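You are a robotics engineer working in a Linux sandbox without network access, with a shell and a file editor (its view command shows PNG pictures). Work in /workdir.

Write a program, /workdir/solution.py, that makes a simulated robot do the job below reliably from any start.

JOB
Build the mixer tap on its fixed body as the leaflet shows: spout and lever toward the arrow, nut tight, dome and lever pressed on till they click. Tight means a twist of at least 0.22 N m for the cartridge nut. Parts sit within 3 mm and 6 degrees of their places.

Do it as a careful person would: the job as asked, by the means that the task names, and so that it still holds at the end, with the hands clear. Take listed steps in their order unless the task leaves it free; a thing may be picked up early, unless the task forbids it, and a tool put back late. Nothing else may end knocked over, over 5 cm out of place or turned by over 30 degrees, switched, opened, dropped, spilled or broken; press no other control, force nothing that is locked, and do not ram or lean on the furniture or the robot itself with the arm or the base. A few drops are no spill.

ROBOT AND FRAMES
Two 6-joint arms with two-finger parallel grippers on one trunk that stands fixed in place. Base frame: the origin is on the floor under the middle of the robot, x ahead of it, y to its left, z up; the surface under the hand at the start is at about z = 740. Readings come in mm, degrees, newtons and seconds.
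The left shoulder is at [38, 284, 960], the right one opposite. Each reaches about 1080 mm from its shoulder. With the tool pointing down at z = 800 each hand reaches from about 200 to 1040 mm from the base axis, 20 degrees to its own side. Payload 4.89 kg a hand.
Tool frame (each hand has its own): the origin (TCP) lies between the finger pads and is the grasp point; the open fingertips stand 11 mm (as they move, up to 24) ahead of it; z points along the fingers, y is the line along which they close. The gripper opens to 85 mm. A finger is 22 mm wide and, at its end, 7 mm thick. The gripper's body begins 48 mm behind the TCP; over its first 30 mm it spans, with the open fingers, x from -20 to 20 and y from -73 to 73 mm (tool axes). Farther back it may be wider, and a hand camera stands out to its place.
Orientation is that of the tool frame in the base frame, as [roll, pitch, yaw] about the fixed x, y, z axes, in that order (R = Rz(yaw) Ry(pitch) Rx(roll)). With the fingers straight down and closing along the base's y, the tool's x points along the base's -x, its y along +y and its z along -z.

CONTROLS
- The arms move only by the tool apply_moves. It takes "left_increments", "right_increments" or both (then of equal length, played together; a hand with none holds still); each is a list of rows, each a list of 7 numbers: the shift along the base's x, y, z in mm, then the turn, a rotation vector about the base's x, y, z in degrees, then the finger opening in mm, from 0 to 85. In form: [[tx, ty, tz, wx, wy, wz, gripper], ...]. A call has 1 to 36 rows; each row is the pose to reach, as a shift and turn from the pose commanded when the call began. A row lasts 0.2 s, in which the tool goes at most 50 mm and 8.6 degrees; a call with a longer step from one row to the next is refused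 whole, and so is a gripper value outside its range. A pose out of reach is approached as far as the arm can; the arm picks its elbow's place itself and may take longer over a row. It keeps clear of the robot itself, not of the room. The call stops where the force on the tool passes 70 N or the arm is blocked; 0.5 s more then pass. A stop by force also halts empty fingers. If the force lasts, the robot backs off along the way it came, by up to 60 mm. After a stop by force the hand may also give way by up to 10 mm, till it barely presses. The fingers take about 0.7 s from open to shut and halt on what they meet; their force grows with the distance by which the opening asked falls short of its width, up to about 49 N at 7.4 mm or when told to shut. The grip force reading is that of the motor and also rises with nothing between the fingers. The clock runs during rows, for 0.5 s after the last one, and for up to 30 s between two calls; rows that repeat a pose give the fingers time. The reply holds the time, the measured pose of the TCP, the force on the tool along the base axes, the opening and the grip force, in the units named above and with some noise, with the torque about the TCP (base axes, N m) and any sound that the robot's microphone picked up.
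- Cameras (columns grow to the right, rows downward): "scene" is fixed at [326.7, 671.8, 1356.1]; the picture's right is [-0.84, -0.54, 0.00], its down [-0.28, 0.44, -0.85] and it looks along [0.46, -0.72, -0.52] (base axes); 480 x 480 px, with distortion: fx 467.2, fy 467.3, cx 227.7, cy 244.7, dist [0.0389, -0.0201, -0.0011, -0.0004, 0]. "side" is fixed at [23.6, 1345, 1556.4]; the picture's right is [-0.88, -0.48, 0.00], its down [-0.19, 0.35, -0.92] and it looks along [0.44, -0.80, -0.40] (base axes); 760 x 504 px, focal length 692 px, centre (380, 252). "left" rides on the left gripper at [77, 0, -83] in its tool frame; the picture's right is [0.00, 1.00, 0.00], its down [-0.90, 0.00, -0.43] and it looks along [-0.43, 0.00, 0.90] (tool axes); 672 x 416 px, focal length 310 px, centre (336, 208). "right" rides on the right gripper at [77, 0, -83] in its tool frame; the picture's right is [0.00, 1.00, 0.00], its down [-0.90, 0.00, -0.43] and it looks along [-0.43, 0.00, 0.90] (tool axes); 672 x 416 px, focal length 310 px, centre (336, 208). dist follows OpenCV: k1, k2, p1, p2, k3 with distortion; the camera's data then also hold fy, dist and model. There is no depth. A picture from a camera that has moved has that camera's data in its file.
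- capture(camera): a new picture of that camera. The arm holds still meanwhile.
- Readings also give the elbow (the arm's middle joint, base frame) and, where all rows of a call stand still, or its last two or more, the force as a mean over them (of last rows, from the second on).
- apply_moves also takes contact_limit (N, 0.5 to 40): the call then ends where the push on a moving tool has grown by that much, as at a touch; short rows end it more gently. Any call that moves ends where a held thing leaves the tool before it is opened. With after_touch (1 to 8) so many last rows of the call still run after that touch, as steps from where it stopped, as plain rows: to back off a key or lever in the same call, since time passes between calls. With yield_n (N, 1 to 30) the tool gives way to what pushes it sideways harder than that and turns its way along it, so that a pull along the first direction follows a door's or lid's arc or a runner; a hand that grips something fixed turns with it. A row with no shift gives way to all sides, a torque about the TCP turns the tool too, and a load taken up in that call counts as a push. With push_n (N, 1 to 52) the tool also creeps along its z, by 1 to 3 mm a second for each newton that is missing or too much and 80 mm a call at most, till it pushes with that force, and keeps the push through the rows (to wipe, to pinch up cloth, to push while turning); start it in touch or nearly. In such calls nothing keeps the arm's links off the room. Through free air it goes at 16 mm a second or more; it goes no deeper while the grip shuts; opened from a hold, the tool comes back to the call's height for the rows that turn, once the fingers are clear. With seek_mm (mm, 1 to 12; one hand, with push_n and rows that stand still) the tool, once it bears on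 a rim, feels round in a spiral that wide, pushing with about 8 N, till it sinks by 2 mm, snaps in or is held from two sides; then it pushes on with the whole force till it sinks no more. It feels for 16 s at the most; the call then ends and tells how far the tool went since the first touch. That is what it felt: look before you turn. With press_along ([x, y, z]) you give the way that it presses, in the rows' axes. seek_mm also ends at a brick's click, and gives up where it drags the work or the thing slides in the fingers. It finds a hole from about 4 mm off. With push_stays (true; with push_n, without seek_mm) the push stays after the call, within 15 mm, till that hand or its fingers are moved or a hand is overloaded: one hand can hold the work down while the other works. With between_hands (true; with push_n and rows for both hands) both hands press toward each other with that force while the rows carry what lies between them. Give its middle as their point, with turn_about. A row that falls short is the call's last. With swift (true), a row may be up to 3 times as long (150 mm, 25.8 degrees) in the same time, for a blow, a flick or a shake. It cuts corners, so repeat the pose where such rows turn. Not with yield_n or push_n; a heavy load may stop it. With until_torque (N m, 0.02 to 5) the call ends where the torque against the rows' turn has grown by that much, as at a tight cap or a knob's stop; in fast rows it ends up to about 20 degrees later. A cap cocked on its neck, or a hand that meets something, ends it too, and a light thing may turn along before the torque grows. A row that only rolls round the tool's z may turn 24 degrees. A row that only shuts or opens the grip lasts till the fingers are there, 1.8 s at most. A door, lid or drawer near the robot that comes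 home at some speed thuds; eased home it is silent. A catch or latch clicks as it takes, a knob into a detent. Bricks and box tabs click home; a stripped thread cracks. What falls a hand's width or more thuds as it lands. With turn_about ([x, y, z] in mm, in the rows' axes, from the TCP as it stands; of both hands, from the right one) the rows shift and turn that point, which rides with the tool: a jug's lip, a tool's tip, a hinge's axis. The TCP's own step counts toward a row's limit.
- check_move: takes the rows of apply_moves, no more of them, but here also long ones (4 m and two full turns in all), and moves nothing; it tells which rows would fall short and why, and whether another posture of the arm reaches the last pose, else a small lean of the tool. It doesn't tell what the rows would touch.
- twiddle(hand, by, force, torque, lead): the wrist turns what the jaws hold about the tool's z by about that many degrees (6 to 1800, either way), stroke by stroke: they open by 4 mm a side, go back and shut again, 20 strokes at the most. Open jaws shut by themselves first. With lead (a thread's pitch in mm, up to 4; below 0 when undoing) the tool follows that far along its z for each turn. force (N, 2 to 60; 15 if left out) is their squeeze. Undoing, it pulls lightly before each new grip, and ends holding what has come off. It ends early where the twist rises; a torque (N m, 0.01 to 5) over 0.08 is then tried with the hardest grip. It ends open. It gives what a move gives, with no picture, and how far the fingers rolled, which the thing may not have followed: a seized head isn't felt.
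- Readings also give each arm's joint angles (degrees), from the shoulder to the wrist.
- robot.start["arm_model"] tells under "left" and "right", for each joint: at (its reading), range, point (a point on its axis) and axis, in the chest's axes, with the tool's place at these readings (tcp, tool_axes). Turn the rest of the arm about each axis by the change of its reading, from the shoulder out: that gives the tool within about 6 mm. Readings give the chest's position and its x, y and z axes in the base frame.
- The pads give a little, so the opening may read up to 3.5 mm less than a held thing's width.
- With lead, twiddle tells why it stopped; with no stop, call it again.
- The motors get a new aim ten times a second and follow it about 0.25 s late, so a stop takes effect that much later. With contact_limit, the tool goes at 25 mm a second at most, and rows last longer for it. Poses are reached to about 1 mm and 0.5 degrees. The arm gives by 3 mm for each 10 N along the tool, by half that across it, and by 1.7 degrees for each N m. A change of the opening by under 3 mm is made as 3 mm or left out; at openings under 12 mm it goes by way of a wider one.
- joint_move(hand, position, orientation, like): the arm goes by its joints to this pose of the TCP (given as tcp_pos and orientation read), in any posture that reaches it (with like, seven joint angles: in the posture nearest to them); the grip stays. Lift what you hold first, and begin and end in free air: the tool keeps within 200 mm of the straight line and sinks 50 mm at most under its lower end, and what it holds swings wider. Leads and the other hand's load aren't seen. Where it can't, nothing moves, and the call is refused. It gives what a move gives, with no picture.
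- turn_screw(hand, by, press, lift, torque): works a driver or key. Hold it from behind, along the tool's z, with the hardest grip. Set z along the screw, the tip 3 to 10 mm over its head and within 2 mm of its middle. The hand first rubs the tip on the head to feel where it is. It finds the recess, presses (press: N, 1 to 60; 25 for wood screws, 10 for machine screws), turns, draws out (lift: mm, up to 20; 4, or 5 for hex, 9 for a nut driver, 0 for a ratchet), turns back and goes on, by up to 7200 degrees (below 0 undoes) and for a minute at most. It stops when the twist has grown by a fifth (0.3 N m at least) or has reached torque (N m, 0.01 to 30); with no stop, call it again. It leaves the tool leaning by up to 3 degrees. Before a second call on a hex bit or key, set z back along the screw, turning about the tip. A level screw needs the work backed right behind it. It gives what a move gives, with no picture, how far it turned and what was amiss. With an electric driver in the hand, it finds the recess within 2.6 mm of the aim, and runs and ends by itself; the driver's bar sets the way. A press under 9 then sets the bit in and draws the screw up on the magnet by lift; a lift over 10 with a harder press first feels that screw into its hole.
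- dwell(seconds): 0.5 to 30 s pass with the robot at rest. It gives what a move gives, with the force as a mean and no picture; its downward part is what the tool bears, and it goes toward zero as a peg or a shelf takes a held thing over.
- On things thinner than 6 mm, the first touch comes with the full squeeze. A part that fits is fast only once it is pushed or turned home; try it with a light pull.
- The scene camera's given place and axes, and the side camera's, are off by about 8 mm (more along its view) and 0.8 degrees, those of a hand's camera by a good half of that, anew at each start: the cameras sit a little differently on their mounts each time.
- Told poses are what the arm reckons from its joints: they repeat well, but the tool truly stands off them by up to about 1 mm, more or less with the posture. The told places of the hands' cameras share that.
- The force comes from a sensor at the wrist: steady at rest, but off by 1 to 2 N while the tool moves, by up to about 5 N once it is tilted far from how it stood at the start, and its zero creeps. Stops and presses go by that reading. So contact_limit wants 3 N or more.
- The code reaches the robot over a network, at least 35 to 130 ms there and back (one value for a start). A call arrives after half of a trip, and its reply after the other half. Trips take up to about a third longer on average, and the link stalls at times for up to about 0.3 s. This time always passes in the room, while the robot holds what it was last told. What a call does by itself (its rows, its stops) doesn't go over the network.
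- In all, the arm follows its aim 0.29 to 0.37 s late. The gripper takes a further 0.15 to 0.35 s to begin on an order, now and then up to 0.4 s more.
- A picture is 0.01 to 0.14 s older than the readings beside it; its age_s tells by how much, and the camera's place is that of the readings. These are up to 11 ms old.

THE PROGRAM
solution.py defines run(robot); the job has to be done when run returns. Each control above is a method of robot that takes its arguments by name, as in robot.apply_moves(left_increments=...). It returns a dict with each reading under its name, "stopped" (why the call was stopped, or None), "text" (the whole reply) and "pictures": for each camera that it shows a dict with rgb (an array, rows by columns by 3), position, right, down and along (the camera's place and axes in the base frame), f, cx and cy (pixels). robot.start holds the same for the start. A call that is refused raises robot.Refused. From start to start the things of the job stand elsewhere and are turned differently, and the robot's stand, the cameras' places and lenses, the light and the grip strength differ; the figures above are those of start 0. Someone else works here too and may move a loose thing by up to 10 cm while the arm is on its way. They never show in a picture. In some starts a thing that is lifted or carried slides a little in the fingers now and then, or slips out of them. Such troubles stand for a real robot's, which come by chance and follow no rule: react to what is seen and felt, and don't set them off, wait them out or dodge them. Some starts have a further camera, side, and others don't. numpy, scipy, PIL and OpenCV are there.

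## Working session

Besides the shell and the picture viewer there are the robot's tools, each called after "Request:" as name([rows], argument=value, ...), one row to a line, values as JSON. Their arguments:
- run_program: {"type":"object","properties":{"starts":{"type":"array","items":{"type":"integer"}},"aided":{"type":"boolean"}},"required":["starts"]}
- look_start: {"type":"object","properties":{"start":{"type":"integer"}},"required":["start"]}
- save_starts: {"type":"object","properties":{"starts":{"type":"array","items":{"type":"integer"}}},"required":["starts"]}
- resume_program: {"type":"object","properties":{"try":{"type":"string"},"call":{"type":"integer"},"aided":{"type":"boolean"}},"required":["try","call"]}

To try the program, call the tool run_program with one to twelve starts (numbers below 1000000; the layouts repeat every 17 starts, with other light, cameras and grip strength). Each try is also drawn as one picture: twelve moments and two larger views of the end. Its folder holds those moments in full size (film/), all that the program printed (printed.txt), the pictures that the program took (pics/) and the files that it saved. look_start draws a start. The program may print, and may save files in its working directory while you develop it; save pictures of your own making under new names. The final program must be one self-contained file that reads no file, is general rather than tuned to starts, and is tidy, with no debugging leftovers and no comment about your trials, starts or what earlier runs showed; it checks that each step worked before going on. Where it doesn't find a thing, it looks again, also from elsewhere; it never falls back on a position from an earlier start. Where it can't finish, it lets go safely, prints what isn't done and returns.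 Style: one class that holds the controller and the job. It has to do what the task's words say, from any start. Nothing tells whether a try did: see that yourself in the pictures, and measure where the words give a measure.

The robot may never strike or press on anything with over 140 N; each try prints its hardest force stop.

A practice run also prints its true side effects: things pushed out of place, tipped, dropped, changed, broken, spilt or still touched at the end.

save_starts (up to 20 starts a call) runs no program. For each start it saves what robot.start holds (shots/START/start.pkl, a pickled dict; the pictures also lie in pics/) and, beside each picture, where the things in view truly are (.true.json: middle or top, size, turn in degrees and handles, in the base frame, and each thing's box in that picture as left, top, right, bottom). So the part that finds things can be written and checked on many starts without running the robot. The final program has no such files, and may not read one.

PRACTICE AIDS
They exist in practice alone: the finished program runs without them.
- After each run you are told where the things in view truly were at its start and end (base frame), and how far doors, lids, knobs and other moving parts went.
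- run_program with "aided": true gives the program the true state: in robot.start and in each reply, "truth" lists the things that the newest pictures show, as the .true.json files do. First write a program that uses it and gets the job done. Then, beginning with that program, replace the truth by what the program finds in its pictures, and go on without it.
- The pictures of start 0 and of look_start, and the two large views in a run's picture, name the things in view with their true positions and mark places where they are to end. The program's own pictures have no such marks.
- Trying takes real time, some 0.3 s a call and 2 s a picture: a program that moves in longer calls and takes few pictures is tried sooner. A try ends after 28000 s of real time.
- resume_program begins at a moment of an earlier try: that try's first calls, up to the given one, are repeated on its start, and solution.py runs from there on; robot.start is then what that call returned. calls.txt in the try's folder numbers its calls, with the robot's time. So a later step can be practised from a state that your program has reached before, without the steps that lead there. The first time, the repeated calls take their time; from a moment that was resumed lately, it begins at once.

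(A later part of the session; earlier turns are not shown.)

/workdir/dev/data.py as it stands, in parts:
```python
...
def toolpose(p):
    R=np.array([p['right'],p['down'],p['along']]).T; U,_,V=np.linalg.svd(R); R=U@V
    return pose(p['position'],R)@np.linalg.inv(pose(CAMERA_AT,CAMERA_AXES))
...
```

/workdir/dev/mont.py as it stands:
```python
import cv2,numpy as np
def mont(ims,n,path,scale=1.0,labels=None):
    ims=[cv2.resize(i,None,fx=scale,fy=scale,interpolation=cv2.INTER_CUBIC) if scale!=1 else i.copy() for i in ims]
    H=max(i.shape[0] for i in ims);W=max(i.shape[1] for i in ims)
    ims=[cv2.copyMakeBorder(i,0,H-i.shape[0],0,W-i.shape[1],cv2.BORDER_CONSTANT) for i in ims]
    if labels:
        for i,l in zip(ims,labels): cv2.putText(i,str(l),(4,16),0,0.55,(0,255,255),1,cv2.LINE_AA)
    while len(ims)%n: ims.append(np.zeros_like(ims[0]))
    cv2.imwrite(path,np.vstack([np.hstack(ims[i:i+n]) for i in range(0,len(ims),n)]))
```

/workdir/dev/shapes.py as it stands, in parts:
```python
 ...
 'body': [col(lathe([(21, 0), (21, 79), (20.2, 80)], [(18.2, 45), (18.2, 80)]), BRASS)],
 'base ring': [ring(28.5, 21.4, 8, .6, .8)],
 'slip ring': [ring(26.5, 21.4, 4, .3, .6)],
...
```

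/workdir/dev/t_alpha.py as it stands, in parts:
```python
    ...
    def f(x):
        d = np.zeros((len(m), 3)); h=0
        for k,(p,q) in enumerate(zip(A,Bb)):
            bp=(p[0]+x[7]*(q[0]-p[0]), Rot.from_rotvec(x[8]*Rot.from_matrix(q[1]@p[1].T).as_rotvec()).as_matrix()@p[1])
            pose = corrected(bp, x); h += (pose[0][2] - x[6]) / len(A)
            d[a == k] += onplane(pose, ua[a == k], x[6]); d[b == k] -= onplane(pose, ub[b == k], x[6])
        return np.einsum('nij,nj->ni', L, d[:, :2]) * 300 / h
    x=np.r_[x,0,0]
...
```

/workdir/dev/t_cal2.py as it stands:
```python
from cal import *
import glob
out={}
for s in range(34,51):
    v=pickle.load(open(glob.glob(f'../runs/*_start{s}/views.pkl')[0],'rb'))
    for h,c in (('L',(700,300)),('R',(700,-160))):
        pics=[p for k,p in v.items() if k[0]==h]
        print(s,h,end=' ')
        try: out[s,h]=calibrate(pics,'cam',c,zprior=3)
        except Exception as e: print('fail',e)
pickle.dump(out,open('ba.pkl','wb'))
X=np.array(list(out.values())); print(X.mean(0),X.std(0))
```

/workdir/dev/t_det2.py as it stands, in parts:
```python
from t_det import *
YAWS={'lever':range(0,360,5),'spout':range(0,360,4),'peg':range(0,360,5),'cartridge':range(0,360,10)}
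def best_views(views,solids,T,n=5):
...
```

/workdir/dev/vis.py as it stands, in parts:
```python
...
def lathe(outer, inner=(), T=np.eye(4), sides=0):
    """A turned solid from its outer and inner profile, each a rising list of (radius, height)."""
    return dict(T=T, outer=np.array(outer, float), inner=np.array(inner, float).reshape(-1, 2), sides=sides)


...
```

```bash
cd /workdir/dev; grep -n "calibrate" t_cal2.py; cat > p1.py <<'E'
"""Builds the mixer tap on its fixed body.

The hand cameras are calibrated on the grain of the table, and things are found by matching shapes to
their pictures. The left hand mounts the parts in the leaflet's order. What it cannot take from
straight above is first carried to a free place by the hand that reaches it best.
Lengths are in mm, angles in degrees, and a pose is a 4 x 4 matrix.
"""
import functools
import itertools

import cv2
import numpy as np
from scipy.ndimage import distance_transform_edt
from scipy.spatial.transform import Rotation

X, Y, Z = np.eye(3)
DOWN = np.diag([-1., 1., -1.])
PALE, BRASS, BLUE, RED, WOOD = range(5)


# Frames

def turn(vector):
    return Rotation.from_rotvec(np.array(vector, float), degrees=True).as_matrix()


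def rotvec(matrix):
    return Rotation.from_matrix(matrix).as_rotvec(degrees=True)


def size(v):
    return np.linalg.norm(v, axis=-1)


def unit(v):
    return v / (size(v)[..., None] + 1e-12)


def heading(v):
    return np.degrees(np.arctan2(v[1], v[0]))


def wrap(angle):
    return (angle + 180) % 360 - 180


def pose(at=(0, 0, 0), axes=np.eye(3)):
    T = np.eye(4)
    T[:3, :3], T[:3, 3] = axes, at
    return T


def pointing_down(at, yaw=0., lean=0.):
    return pose(at, turn(yaw * Z) @ turn(-lean * Y) @ DOWN)


def place(T, points):
    return np.asarray(points) @ T[:3, :3].T + T[:3, 3]


def local(T, points):
    return (points - T[:3, 3]) @ T[:3, :3]


def nudged(T, step):
    return pose(T[:3, 3] + step[:3], turn(step[3:]) @ T[:3, :3])


def step_to(T, goal):
    return np.r_[goal[:3, 3] - T[:3, 3], rotvec(goal[:3, :3] @ T[:3, :3].T)]


def tilt_of(T):
    return np.degrees(np.arccos(np.clip(T[2, 2], -1, 1)))


# Shapes: lists of turned solids and boxes

def lathe(outer, inner=(), T=np.eye(4), colour=PALE, sides=0):
    """A turned solid from its outer and inner profile, each a rising list of (radius, height)."""
    return dict(T=T, outer=np.array(outer, float), inner=np.reshape(inner, (-1, 2)), colour=colour, sides=sides)


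def ring(r, bore, height, bevel, lead):
    return lathe([(r - bevel, 0), (r, bevel), (r, height - bevel), (r - bevel, height)],
                 [(bore + lead, 0), (bore, lead), (bore, height - lead), (bore + lead, height)])


def box(low, high, T=np.eye(4), colour=PALE):
    return dict(T=T @ pose(np.add(low, high) / 2), half=np.abs(np.subtract(high, low)) / 2, colour=colour)


def moved(shape, T):
    return [dict(solid, T=T @ solid['T']) for solid in shape]


def distance(shape, points):
    """Rough distance from points to a shape; negative inside."""
    best = np.full(points.shape[:-1], 1e3)
    for solid in shape:
        x, y, z = np.moveaxis(local(solid['T'], points), -1, 0)
        if 'half' in solid:
            d = functools.reduce(np.maximum, [np.abs(v) - half for v, half in zip((x, y, z), solid['half'])])
        else:
            r, outer, inner = np.hypot(x, y), solid['outer'], solid['inner']
            if solid['sides']:
                half = np.pi / solid['sides']
                r = r * np.cos(np.arctan2(y, x) % (2 * half) - half) / np.cos(half)
            d = np.maximum(np.maximum(outer[0, 1] - z, z - outer[-1, 1]), r - np.interp(z, outer[:, 1], outer[:, 0]))
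            if len(inner):
                d = np.maximum(d, np.interp(z, inner[:, 1], inner[:, 0], left=-99, right=-99) - r)
        best = np.minimum(best, d)
    return best


def circle(r, z, n):
    a = np.arange(n) * 2 * np.pi / n
    return np.stack([r * np.cos(a), r * np.sin(a), np.full(n, float(z))], 1)


def line(a, b, gap):
    a, b = np.array(a, float), np.array(b, float)
    n = max(1, int(size(b - a) / gap))
    return a + (np.arange(n)[:, None] + .5) / n * (b - a), np.tile(unit(b - a), (n, 1))


def outline(shape, gap, eye=1e4 * Z + X):
    """Points and directions along the edges of a shape and along its silhouettes as seen from eye."""
    found = []
    for solid in shape:
        curves = []
        if 'half' in solid:
            for k, u, v in itertools.product(range(3), (-1, 1), (-1, 1)):
                curves.append(line(*[np.roll([end, u, v], k) * solid['half'] for end in (-1, 1)], gap))
        else:
            for r, z in np.vstack([solid['outer'], solid['inner']]):
                points = circle(r, z, solid['sides'] or int(6.3 * r / gap) + 1)
                if solid['sides']:
                    curves += [line(a, b, gap) for a, b in zip(points, np.roll(points, 1, 0))]
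                else:
                    curves.append((points, unit(np.cross(Z, points))))
            e = local(solid['T'], eye)
            for (r0, z0), (r1, z1) in zip(solid['outer'], solid['outer'][1:]):
                cosine = (r0 + (r1 - r0) * (e[2] - z0) / (z1 - z0 + 1e-9)) / (size(e[:2]) + 1e-9)
                if z1 - z0 > gap and abs(cosine) < 1 and not solid['sides']:
                    for a in np.arctan2(e[1], e[0]) + np.array([-1, 1]) * np.arccos(cosine):
                        out = np.cos(a) * X + np.sin(a) * Y
                        curves.append(line(r0 * out + z0 * Z, r1 * out + z1 * Z, gap))
        points, along = map(np.vstack, zip(*curves))
        found.append((place(solid['T'], points), along @ solid['T'][:3, :3].T))
    return tuple(map(np.vstack, zip(*found)))


def ray_clear(points, eye, shape, steps=np.cumsum(np.linspace(.4, 4, 56))):
    """Whether the line of sight through each point misses the shape at these steps toward the eye."""
    rays = points[:, None] + unit(eye - points)[:, None] * np.array(steps)[:, None]
    return distance(shape, rays).min(1) > -.08


# The robot

SIDE = {'left': 1, 'right': -1}
CAMERA = pose((77, 0, -83), np.array([[0, 1, 0], [-.9023, 0, -.4311], [-.4311, 0, .9023]]).T)
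HAND_BODY = [box((-20, -35, -80), (20, 35, -48)), lathe([(42, -260), (42, -140), (38, -78)]),
             box((-58, -25, -118), (-30, 25, -78)), box((35, -20, -122), (106, 20, -68))]
STRETCH, ROLL = 800., 165.


def tip(opening):
    """How far the fingertips stand ahead of the TCP."""
    return np.sqrt(57.5 ** 2 - (opening / 2 - 5.7) ** 2) - 33.2


def fingers(opening):
    y, z = opening / 2, tip(opening)
    return [box((-x, side * (y + y0), z - back), (x, side * (y + y1), z - front))
            for x, y0, y1, front, back in ((11, 0, 7, 0, 37.5), (11, 7, 13, 10, 42), (19, 2, 31, 42, 90))
            for side in (1, -1)]


# The job

TABLE, RAILS, BLOCK_TOP, PEG_BOARD = 740., 761., 778., 758.
BODY = [lathe([(21, 0), (21, 79), (20.2, 80)], [(18.2, 45), (18.2, 80)], colour=BRASS)]
BLOCK = [box((-70, -65, -38), (130, 65, 0))]
BRACKETS = [box((-102, -16, -38), (162, 16, -33))]
PEG = [lathe([(20, 18), (20, 69), (19, 70)], colour=WOOD), box((-45, -45, 0), (155, 45, 18), colour=WOOD)]
LEAFLET = [box((0, -215, -60), (300, 215, 0), pose(axes=turn(-63 * Y)))]
REST = [box((-125, -43, -21), (125, 43, -11))] + [
    box((x - 30, y - 3.5, -11), (x + 30, y + 3.5, 0)) for x in (-85, 0, 85) for y in (-14, 14)]

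# width: where it is gripped; tips: heights of the fingertips over its foot, the best first;
# every: the yaws of a grip, as (first, step); period: the turn after which it looks the same;
# entry, seat, top: heights over the foot of the body at which its foot engages, at which it ends,
# and to which the tap then reaches; aim: its yaw from the arrow, if that matters.
SLIP_RING = dict(shape=[ring(26.5, 21.4, 4, .3, .6)], width=53, tips=(-3.5, .2), every=(0, 10), period=0,
                 entry=80, top=80, aim=None)
PARTS = {
    'base ring': dict(SLIP_RING, shape=[ring(28.5, 21.4, 8, .6, .8)], width=57, tips=(-3, .8), seat=0),
    'lower slip ring': dict(SLIP_RING, seat=8),
    'spout': dict(
        shape=[ring(26.5, 21.5, 50, .7, .9), lathe([(11, 0), (11, 151)], T=pose((26, 0, 20), turn(67 * Y))),
               lathe([(13.5, 57), (13.5, 90), (11, 92)], T=pose((172, 0, 0)))],
        width=53, tips=(18, 26, 34), every=(0, 10), period=360, entry=80, seat=12, top=106, aim=0),
    'upper slip ring': dict(SLIP_RING, seat=62, top=106),
    'cartridge': dict(
        shape=[lathe([(17, 0), (17.5, .5), (17.5, 38)], colour=BLUE), lathe([(11, 38), (11, 51), (10, 52)]),
               box((-4.5, -4.5, 52), (4.5, 4.5, 70)), box((17, -2.6, 25.5), (20.2, 2.6, 36))],
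        width=9, tips=(53.5,), every=(0, 90), period=360, entry=80, seat=44, top=114, aim=90),
    'nut': dict(
        shape=[lathe([(24, 0), (24.4, .4), (24.4, 15.6), (24, 16)], [(21, 0), (21, 12.5), (11.8, 12.5), (11.8, 16)],
                     colour=BRASS, sides=12)],
        width=47.5, tips=(2.5,), every=(15, 30), period=30, entry=84, seat=70, top=114, aim=None),
    'dome': dict(
        shape=[lathe([(28, 0), (28, 18), (26, 23.5), (13.5, 28)], [(25, 0), (25, 21), (13.5, 21), (13.5, 28)])],
        width=56, tips=(3,), every=(0, 10), period=0, entry=86, seat=67, top=114, aim=None),
    'lever': dict(
        shape=[lathe([(21.8, 0), (21.8, 19), (19, 24.5)]), box((0, -8, -7), (92, 8, 0), pose((19, 0, 25), turn(-9 * Y)))]
        + [lathe([(2.7, 24.5), (2.7, 24.6)], T=pose(y * Y), colour=c) for y, c in ((4, RED), (-4, BLUE))],
        width=43.6, tips=(3,), every=(0, 10), period=360, entry=114, seat=96.5, top=137, aim=0),
}

# Where the hands wait, and from where they look over the table: (x, y, z, yaw, lean).
PARKED = {'left': (480, 480, 1030), 'right': (480, -450, 1030)}
SURVEY = {
    'right': [(560, -160, 1000, 0, 0), (700, -20, 1000, -90, 0), (790, -160, 980, 0, 10), (720, -300, 1000, 90, 0),
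              (640, -200, 920, 20, -20), (600, -200, 920, -20, 20)],
    'left': [(560, 460, 1000, 0, 0), (560, 140, 1000, 0, 0), (720, 120, 1000, 90, 0), (790, 140, 980, 0, 10),
             (810, 460, 980, 0, 10), (700, 680, 1000, -20, 0), (720, 560, 1000, -90, 0), (680, 300, 930, -20, -20),
             (620, 300, 930, 20, 20), (740, 300, 950, 140, 0), (740, 300, 950, -140, 0)],
}
TRAVEL_HEIGHT = 985.


# Pictures. A view holds a picture, its camera's pose T and a mask of what the fingers leave free.

def project(view, points):
    q = local(view['T'], points)
    return view['f'] * q[..., :2] / np.maximum(q[..., 2:], 1.) + view['centre']


def on_plane(view, uv, z):
    rays = np.concatenate([(uv - view['centre']) / view['f'], np.ones_like(uv[..., :1])], -1) @ view['T'][:3, :3].T
    return view['T'][:3, 3] + rays * (z - view['T'][2, 3]) / rays[..., 2:]


def sample(image, uv, how=cv2.INTER_LINEAR):
    uv = uv.astype(np.float32)
    return cv2.remap(image, uv[..., 0], uv[..., 1], how)


def ramp(v, a, b):
    return np.clip((v - a) / (b - a), 0, 1)


def hues(rgb):
    r, g, b = np.moveaxis(np.log(cv2.GaussianBlur(rgb.astype(np.float32), (0, 0), .7) + 4), -1, 0)
    return np.stack([r - b, g - (r + b) / 2], -1)


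def colour_maps(hue):
    """How pale, brass, blue and red each pixel is, from its hue against that of the table."""
    warm, green = hue[..., 0], hue[..., 1]
    return np.stack([ramp(warm, -.14, -.27) * ramp(warm, -.85, -.65), ramp(warm, .2, .45) * ramp(green, .08, .16),
                     ramp(warm, -.6, -.85), ramp(green, -.2, -.35)], -1).astype(np.float32)


def free_pixels(view, margin):
    free = np.full(view['image'].shape[:2], 255, np.uint8)
    for solid in view['fingers']:
        corners = project(view, place(solid['T'], np.array(list(itertools.product((-1, 1), repeat=3))) * solid['half']))
        cv2.fillConvexPoly(free, cv2.convexHull(np.clip(corners, -4e3, 4e3).astype(np.int32)), 0)
    return cv2.erode(free, np.ones((2 * margin + 1,) * 2), borderValue=0)


def visible(view, points, shape):
    """Which points the view shows, with the fingers and this shape in the way."""
    uv = project(view, points)
    seen = (uv > 4).all(1) & (uv < np.array(view['free'].shape[::-1]) - 5).all(1)
    seen &= (sample(view['free'], uv[None])[0] > 250) | (local(view['tool'], points)[:, 2] < 30)
    seen[seen] = ray_clear(points[seen], view['T'][:3, 3], shape + view['fingers'])
    return seen


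def nearest_edges(image, uv, normal, reach):
    """The offset in pixels along each normal to the most marked edge nearby, and its strength up to 1."""
    s = np.arange(-reach - 1.5, reach + 1.51, .5)
    spots, along = uv[:, None] + normal[:, None] * s[:, None], normal[:, None, ::-1] * (-1, 1)
    profile = sum(sample(image, spots + k * along, cv2.INTER_CUBIC) for k in (-1.2, 0, 1.2)) / 3
    slope = size(profile[:, 4:] + profile[:, 3:-1] - profile[:, 1:-3] - profile[:, :-4]) / 3
    s, a, b, c = s[3:-3], slope[:, :-2], slope[:, 1:-1], slope[:, 2:]
    merit = ((b >= a) & (b > c)) * np.sqrt(b) * np.exp(-(s / reach) ** 2)
    best = np.arange(len(uv)), merit.argmax(1)
    offset = s[best[1]] + .25 * (a - c)[best] / np.minimum((a - 2 * b + c)[best], -1e-6)
    return offset * (merit[best] > 0), np.minimum(b[best] / .06, 1) * (merit[best] > 0)


def edge_rows(view, shape, T, reach, others):
    """For each visible edge point: how a step of the pose moves it, its offset, strength and weight."""
    eye, shape = view['T'][:3, 3], moved(shape, T)
    points, along = outline(shape, np.clip(size(eye - T[:3, 3]) / 70, 2, 4), eye)
    seen = visible(view, points, shape + others)
    if not seen.any():
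        return np.zeros((0, 9))
    points, along = points[seen], along[seen]
    uv = project(view, points)
    normal = unit(project(view, points + .1 * along) - uv)[:, ::-1] * (1, -1)
    pull = np.stack([((project(view, points + .1 * e) - uv) * normal).sum(1) / .1 for e in np.eye(3)], 1)
    weight = np.where(ray_clear(points, eye, shape, (-.4, -1)), 1, .35)
    return np.column_stack([pull, np.radians(np.cross(points - T[:3, 3], pull)),
                            *nearest_edges(view['image'], uv, normal, reach), weight])


def fit(views, shape, T, slack, reaches=(6, 4, 2.5, 1.5, 1.5), others=()):
    """Moves a shape till its edges lie on those in the views. Gives the pose and the share that agree."""
    start, stiff = T, 1 / np.array(slack, float)
    for reach in reaches:
        rows = np.vstack([np.zeros((0, 9))] + [edge_rows(view, shape, T, reach, list(others)) for view in views])
        if len(rows) < 20:
            return start, 0.
        J, (offset, strength, weight) = rows[:, :6], rows[:, 6:].T
        step = np.zeros(6)
        for scale in np.maximum(reach / np.arange(1, 5), .4):
            w = weight * strength / (1 + ((offset - J @ step) / scale) ** 2)
            step = np.linalg.lstsq(np.vstack([J * w[:, None], np.diag(stiff)]),
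                                   np.r_[offset * w, stiff * step_to(T, start)], rcond=None)[0]
        T = nudged(T, step)
    return T, np.average(strength * np.exp(-((offset - J @ step) / .9) ** 2), weights=weight)


def best_views(views, shape, T, count=5):
    points = outline(moved(shape, T), 10)[0]
    worth = [visible(view, points, []).mean() ** 3 / size(view['T'][:3, 3] - T[:3, 3]) for view in views]
    return [views[k] for k in np.argsort(worth)[::-1][:count] if worth[k] > 0]


# Searching. The views are laid over each other on level slices, on which patterns are then moved about.

CELL, LEVEL = 2., 4.
CORNER, GRID = np.array([340., -500.]), (400, 680)


def level_slice(views, z):
    """Per cell at height z: the four colours, and the doubled direction of an edge as cosine and sine."""
    total, seen = np.zeros((*GRID, 6), np.float32), np.full(GRID, .2, np.float32)
    i, j = (v.astype(np.float32) for v in np.ogrid[:GRID[0], :GRID[1]])
    for view in views:
        R, eye = view['T'][:3, :3], view['T'][:3, 3]
        K = np.array([[view['f'], 0, view['centre'][0]], [0, view['f'], view['centre'][1]], [0, 0, 1]])
        H = (K @ R.T @ np.c_[CELL * Y, CELL * X, np.r_[CORNER, z] - eye]).astype(np.float32)
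        flat = functools.partial(cv2.warpPerspective, M=H, dsize=GRID[::-1], flags=cv2.WARP_INVERSE_MAP | 1)
        depth = H[2, 0] * j + H[2, 1] * i + H[2, 2]
        weight = (flat(view['free']) > 254) * (depth > 0) * (300 / np.maximum(depth, 300)) ** 3
        weight = cv2.erode(weight, np.ones((3, 3)))
        image = flat(cv2.GaussianBlur(view['image'], (0, 0), .3 * CELL * view['f'] / max(eye[2] - z, 60)))
        gx, gy = cv2.Sobel(image, -1, 0, 1, scale=.25), cv2.Sobel(image, -1, 1, 0, scale=.25)
        xx, yy, xy = (cv2.transform(v, np.ones((1, 3))) for v in (gx * gx, gy * gy, gx * gy))
        power = xx + yy + .05 ** 2
        total += cv2.merge([flat(view['colours']), (xx - yy) / power, 2 * xy / power]) * weight[..., None]
        seen += weight
    return cv2.GaussianBlur(total / seen[..., None], (0, 0), .6)


def thinned(rows, n):
    return rows[np.random.default_rng(0).permutation(len(rows))[:n]]


def pattern(shape):
    """A shape as seen from above: colour marks (x, y, z, colour, weight) and edges (x, y, z, direction)."""
    points, along = outline(shape, 3)
    spans = [np.arange(a - pad, b + pad, 2.) for a, b, pad in zip(points.min(0), points.max(0), (12, 12, 1))]
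    cells = np.stack(np.meshgrid(*spans, indexing='ij'), -1)
    top, colour = np.full(cells.shape[:2], -np.inf), np.full(cells.shape[:2], WOOD)
    for solid in shape:
        z = np.where(distance([solid], cells) < .1, cells[..., 2], -np.inf).max(2)
        colour[z > top], top = solid['colour'], np.maximum(top, z)
    away, nearest = distance_transform_edt(np.isinf(top), return_indices=True)
    spots = np.dstack([cells[:, :, 0, :2], top[tuple(nearest)], colour[tuple(nearest)]])
    marks = [np.zeros((0, 5))]
    for zone, weight in ((away == 0, 1), ((away > 1.9) & (away < 5), -.7)):
        rows = thinned(spots[zone & (spots[..., 3] != WOOD)], 56)
        marks.append(np.c_[rows, np.full(len(rows), weight / max(len(rows), 1))])
    upper = (distance(shape, points + 3 * Z) > 1) & ray_clear(points, 1e4 * Z, shape) & (np.abs(along[:, 2]) < .7)
    return np.vstack(marks), thinned(np.c_[points, np.arctan2(along[:, 1], along[:, 0])][upper], 72)


def scan(slices, marks, edges, yaws, cells):
    """The best score of a pattern at each cell, and the yaw that gives it."""
    points = np.vstack([marks[:, :3], edges[:, :3], edges[:, :3]])
    channel = np.r_[marks[:, 3], np.full(len(edges), 4), np.full(len(edges), 5)].astype(int)
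    maps = [slices(z).ravel() for z in np.round(points[:, 2] / LEVEL) * LEVEL]
    index = cells @ (GRID[1] * 6, 6)
    best, best_yaw = np.full(len(cells), -9.), np.zeros(len(cells))
    for yaw in yaws:
        a = 2 * (edges[:, 3] + np.radians(yaw))
        weights = np.r_[marks[:, 4], -np.cos(a) / len(a), -np.sin(a) / len(a)].astype(np.float32)
        offsets = np.round(points @ turn(yaw * Z).T / CELL).astype(int) @ (GRID[1] * 6, 6, 0) + channel
        score = sum(w * m.take(index + o, mode='clip') for m, o, w in zip(maps, offsets, weights))
        best_yaw[score > best], best = yaw, np.maximum(best, score)
    return best, best_yaw


def search(slices, shape, yaws, cells, count):
    """The likeliest places of a shape, as (score, shift and turn about the vertical)."""
    if len(yaws) > 8:
        rough = scan(slices, *pattern(shape[:1]), yaws[::len(yaws) // 6], cells)[0]
        cells = cells[np.argsort(-rough)[:1500]]
    score, yaw = scan(slices, *pattern(shape), yaws, cells)
    found = []
    for _ in range(count):
        k = score.argmax()
        found.append((score[k], pose((*CORNER + cells[k] * CELL, 0), turn(yaw[k] * Z))))
        score[size(cells - cells[k]) < 20 / CELL] = -9
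    return found


def colour_share(views, shape, others):
    """The share of a shape's upper faces that have their colour in the views."""
    marks = pattern(shape)[0]
    marks, shares = marks[marks[:, 4] > 0], [np.zeros(1)]
    for view in views:
        seen = visible(view, marks[:, :3] + 2 * Z, shape + list(others))
        colours = sample(view['colours'], project(view, marks[None, :, :3]))[0]
        shares.append(colours[np.arange(len(marks)), marks[:, 3].astype(int)][seen])
    return np.concatenate(shares).mean()


# Calibration. Seen from several poses, the grain of the table has to fall on itself.

def grain_matches(views, middle, reach, patch=20):
    """Patches of the table that two views share: (view a, view b, pixel in a, pixel in b, weights)."""
    xs = np.arange(-230., 230.)
    ground = np.stack(np.broadcast_arrays(middle[0] + xs[:, None], middle[1] + xs, TABLE), -1)
    flats, usable, found, edge = [], [], [], patch + reach
    for view in views:
        uv = project(view, ground)
        flat = np.log(sample(view['image'].mean(2), uv) + .05)
        flats.append(cv2.GaussianBlur(flat, (0, 0), 1) - cv2.GaussianBlur(flat, (0, 0), 4))
        usable.append(cv2.erode(sample(view['free'], uv), np.ones((2 * patch + 9,) * 2), borderValue=0) > 254)
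    spots = list(itertools.product(range(edge, len(xs) - edge, 20), repeat=2))
    for (a, b), (i, j) in itertools.product(itertools.combinations(range(len(views)), 2), spots):
        if not (usable[a][i, j] and usable[b][i, j]):
            continue
        s = cv2.matchTemplate(flats[b][i - edge:i + edge + 1, j - edge:j + edge + 1],
                              flats[a][i - patch:i + patch + 1, j - patch:j + patch + 1], cv2.TM_CCOEFF_NORMED)
        _, peak, _, (v, u) = cv2.minMaxLoc(s)
        if peak < .6 or not (0 < u < 2 * reach and 0 < v < 2 * reach):
            continue
        w = s[u - 1:u + 2, v - 1:v + 2]
        mixed = (w[2, 2] + w[0, 0] - w[0, 2] - w[2, 0]) / 4
        bend = -np.array([[w[2, 1] + w[0, 1] - 2 * peak, mixed], [mixed, w[1, 2] + w[1, 0] - 2 * peak]])
        if np.linalg.eigvalsh(bend)[0] > .004:
            shift = np.array([u, v]) - reach + np.linalg.solve(bend, [w[2, 1] - w[0, 1], w[1, 2] - w[1, 0]]) / 2
            found.append((a, b, project(views[a], ground[i, j]), project(views[b], ground[i, j] + (*shift, 0)),
                          np.linalg.cholesky(bend / np.trace(bend)).T))
    return found


def calibrate(views, mount):
    """The camera's pose on the hand, and the median mismatch in mm that is left."""
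    def mounted(M):
        return [dict(view, T=view['tool'] @ M) for view in views]

    def mismatch(M):
        gaps = np.zeros((len(a), 3))
        for k, view in enumerate(mounted(M)):
            gaps[a == k] += on_plane(view, uv_a[a == k], TABLE)
            gaps[b == k] -= on_plane(view, uv_b[b == k], TABLE)
        return np.einsum('nij,nj->ni', weights, gaps[:, :2])

    middle = np.mean([on_plane(view, view['centre'] - (0, 60), TABLE) for view in views], 0)
    stiff = np.repeat([.05, .5], 3)
    for reach, scale in ((16, 1.), (4, .3)):
        matches = grain_matches(mounted(mount), middle, reach)
        if len(matches) < 40:
            return mount, np.inf
        a, b, uv_a, uv_b, weights = map(np.array, zip(*matches))
        for spread in scale * np.array([8, 4, 2, 1, 1, 1, 1]):
            gaps = mismatch(mount)
            w = np.repeat((1 + (size(gaps) / spread) ** 2) ** -.75, 2)
            J = np.stack([(mismatch(nudged(mount, e * 1e-3)) - gaps).ravel() / 1e-3 for e in np.eye(6)], 1)
            mount = nudged(mount, np.linalg.lstsq(np.vstack([J * w[:, None], np.diag(stiff)]),
                                                  np.r_[-gaps.ravel() * w, stiff * step_to(mount, CAMERA)], rcond=None)[0])
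    return mount, np.median(size(mismatch(mount)))
E
cat > t_p1.py <<'E'
from p1 import *
import pickle,glob,time,data
from mont import mont
def mkv(p,M,margin=4):
    tool=data.toolpose(p)
    v=dict(T=tool@M,tool=tool,f=p['f'],centre=np.array([p['cx'],p['cy']])-.5,rgb=p['rgb'],image=np.sqrt(p['rgb'].astype(np.float32)/255+.02),fingers=moved(fingers(p['w']),tool))
    v['free']=free_pixels(v,margin); return v
if __name__=='__main__':
    ims=[]
    for r,k in (('009','body0'),('009','base_up'),('010','cart_done'),('010','cart_up')):
        v=mkv(pickle.load(open(f'../runs/{r}_start35/views.pkl','rb'))[k],data.mount(1,'L'))
        im=(255*v['image'][:,:,::-1]/1.02).astype(np.uint8).copy(); im[cv2.Canny(v['free'],50,100)>0]=(0,255,0); ims.append(im[180:])
    mont(ims,2,'/tmp/a.png')
    for s in range(17):
        P=pickle.load(open(glob.glob(f'/workdir/runs/00[78]_start{34+s}/views.pkl')[0],'rb')); o=[]
        for h in 'LR':
            t0=time.time(); M,e=calibrate([mkv(p,CAMERA,24) for k,p in P.items() if k[0]==h],CAMERA)
            o.append(f'{step_to(data.mount(s,h),M)} {e:.2f} {time.time()-t0:.1f}s')
        print(s,*o)
E
python t_p1.py
```

```text
9:        try: out[s,h]=calibrate(pics,'cam',c,zprior=3)
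0 [ 0.08 -0.38 -0.2  -0.04 -0.05  0.02] 0.29 5.6s [-0.6  -0.12  0.44 -0.01 -0.03  0.11] 0.18 2.3s
1 [ 0.28  0.19 -0.13  0.03 -0.02 -0.03] 0.26 5.8s [-0.03  0.28 -0.36 -0.06 -0.01 -0.06] 0.32 1.7s
2 [ 0.78  0.3  -0.61  0.03 -0.   -0.02] 0.36 4.3s [-1.21  0.43  0.37  0.02 -0.03  0.01] 0.23 1.8s
3 [ 0.15  0.13 -0.29  0.   -0.   -0.02] 0.23 5.1s [-0.42  0.03 -0.34 -0.03  0.01 -0.01] 0.16 2.6s
4 [ 0.38 -0.17 -0.12 -0.04 -0.03 -0.  ] 0.39 7.0s [ 0.02 -0.08  0.3  -0.03  0.    0.07] 0.20 2.8s
5 [-0.18 -0.3  -0.52 -0.02 -0.    0.  ] 0.30 7.4s [ 0.22  0.66 -0.29 -0.01 -0.02  0.07] 0.27 2.6s
6 [-0.17 -0.41  0.22 -0.05  0.01  0.03] 0.22 5.6s [ 0.07  0.73 -0.01  0.03 -0.04  0.06] 0.22 2.3s
7 [ 0.51 -0.32 -0.54 -0.02 -0.    0.  ] 0.35 5.3s [ 0.22  0.74 -0.35  0.03 -0.01  0.07] 0.42 2.3s
8 [-0.1  -0.28 -0.27 -0.03  0.   -0.  ] 0.35 5.5s [ 0.35  0.12 -0.44 -0.01  0.01  0.05] 0.14 2.2s
9 [-0.33 -0.09 -0.38 -0.04  0.    0.03] 0.30 6.2s [-0.1  -0.19  0.06 -0.    0.01  0.01] 0.22 2.9s
10 [-1.38  0.22 -1.5   0.01 -0.05 -0.03] 0.40 6.3s [ 0.07  0.94 -0.62  0.02  0.02  0.04] 0.21 2.6s
11 [ 0.11 -0.33 -0.45 -0.05  0.01  0.03] 0.35 5.3s [ 0.82  0.13  0.24 -0.04 -0.03  0.14] 0.31 2.6s
12 [ 0.13  0.2   0.03  0.03 -0.   -0.04] 0.40 6.1s [ 0.06  0.26  0.17  0.01 -0.01 -0.03] 0.25 2.4s
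13 [-0.35  0.08 -0.25  0.02 -0.02 -0.03] 0.19 6.2s [ 0.26  0.17 -0.22 -0.    0.   -0.02] 0.22 2.3s
14 [ 0.07 -0.14 -0.49 -0.02  0.01 -0.01] 0.18 6.0s [-0.    0.41 -0.01  0.03 -0.   -0.04] 0.10 2.4s
15 [ 0.07 -0.39 -0.33 -0.02 -0.05  0.01] 0.35 6.6s [ 0.08  0.47  0.14  0.01 -0.02  0.07] 0.23 2.2s
16 [ 0.05 -0.18 -0.08  0.01 -0.03 -0.03] 0.24 5.7s [-0.    0.29  0.1   0.01 -0.02  0.06] 0.18 2.8s
```

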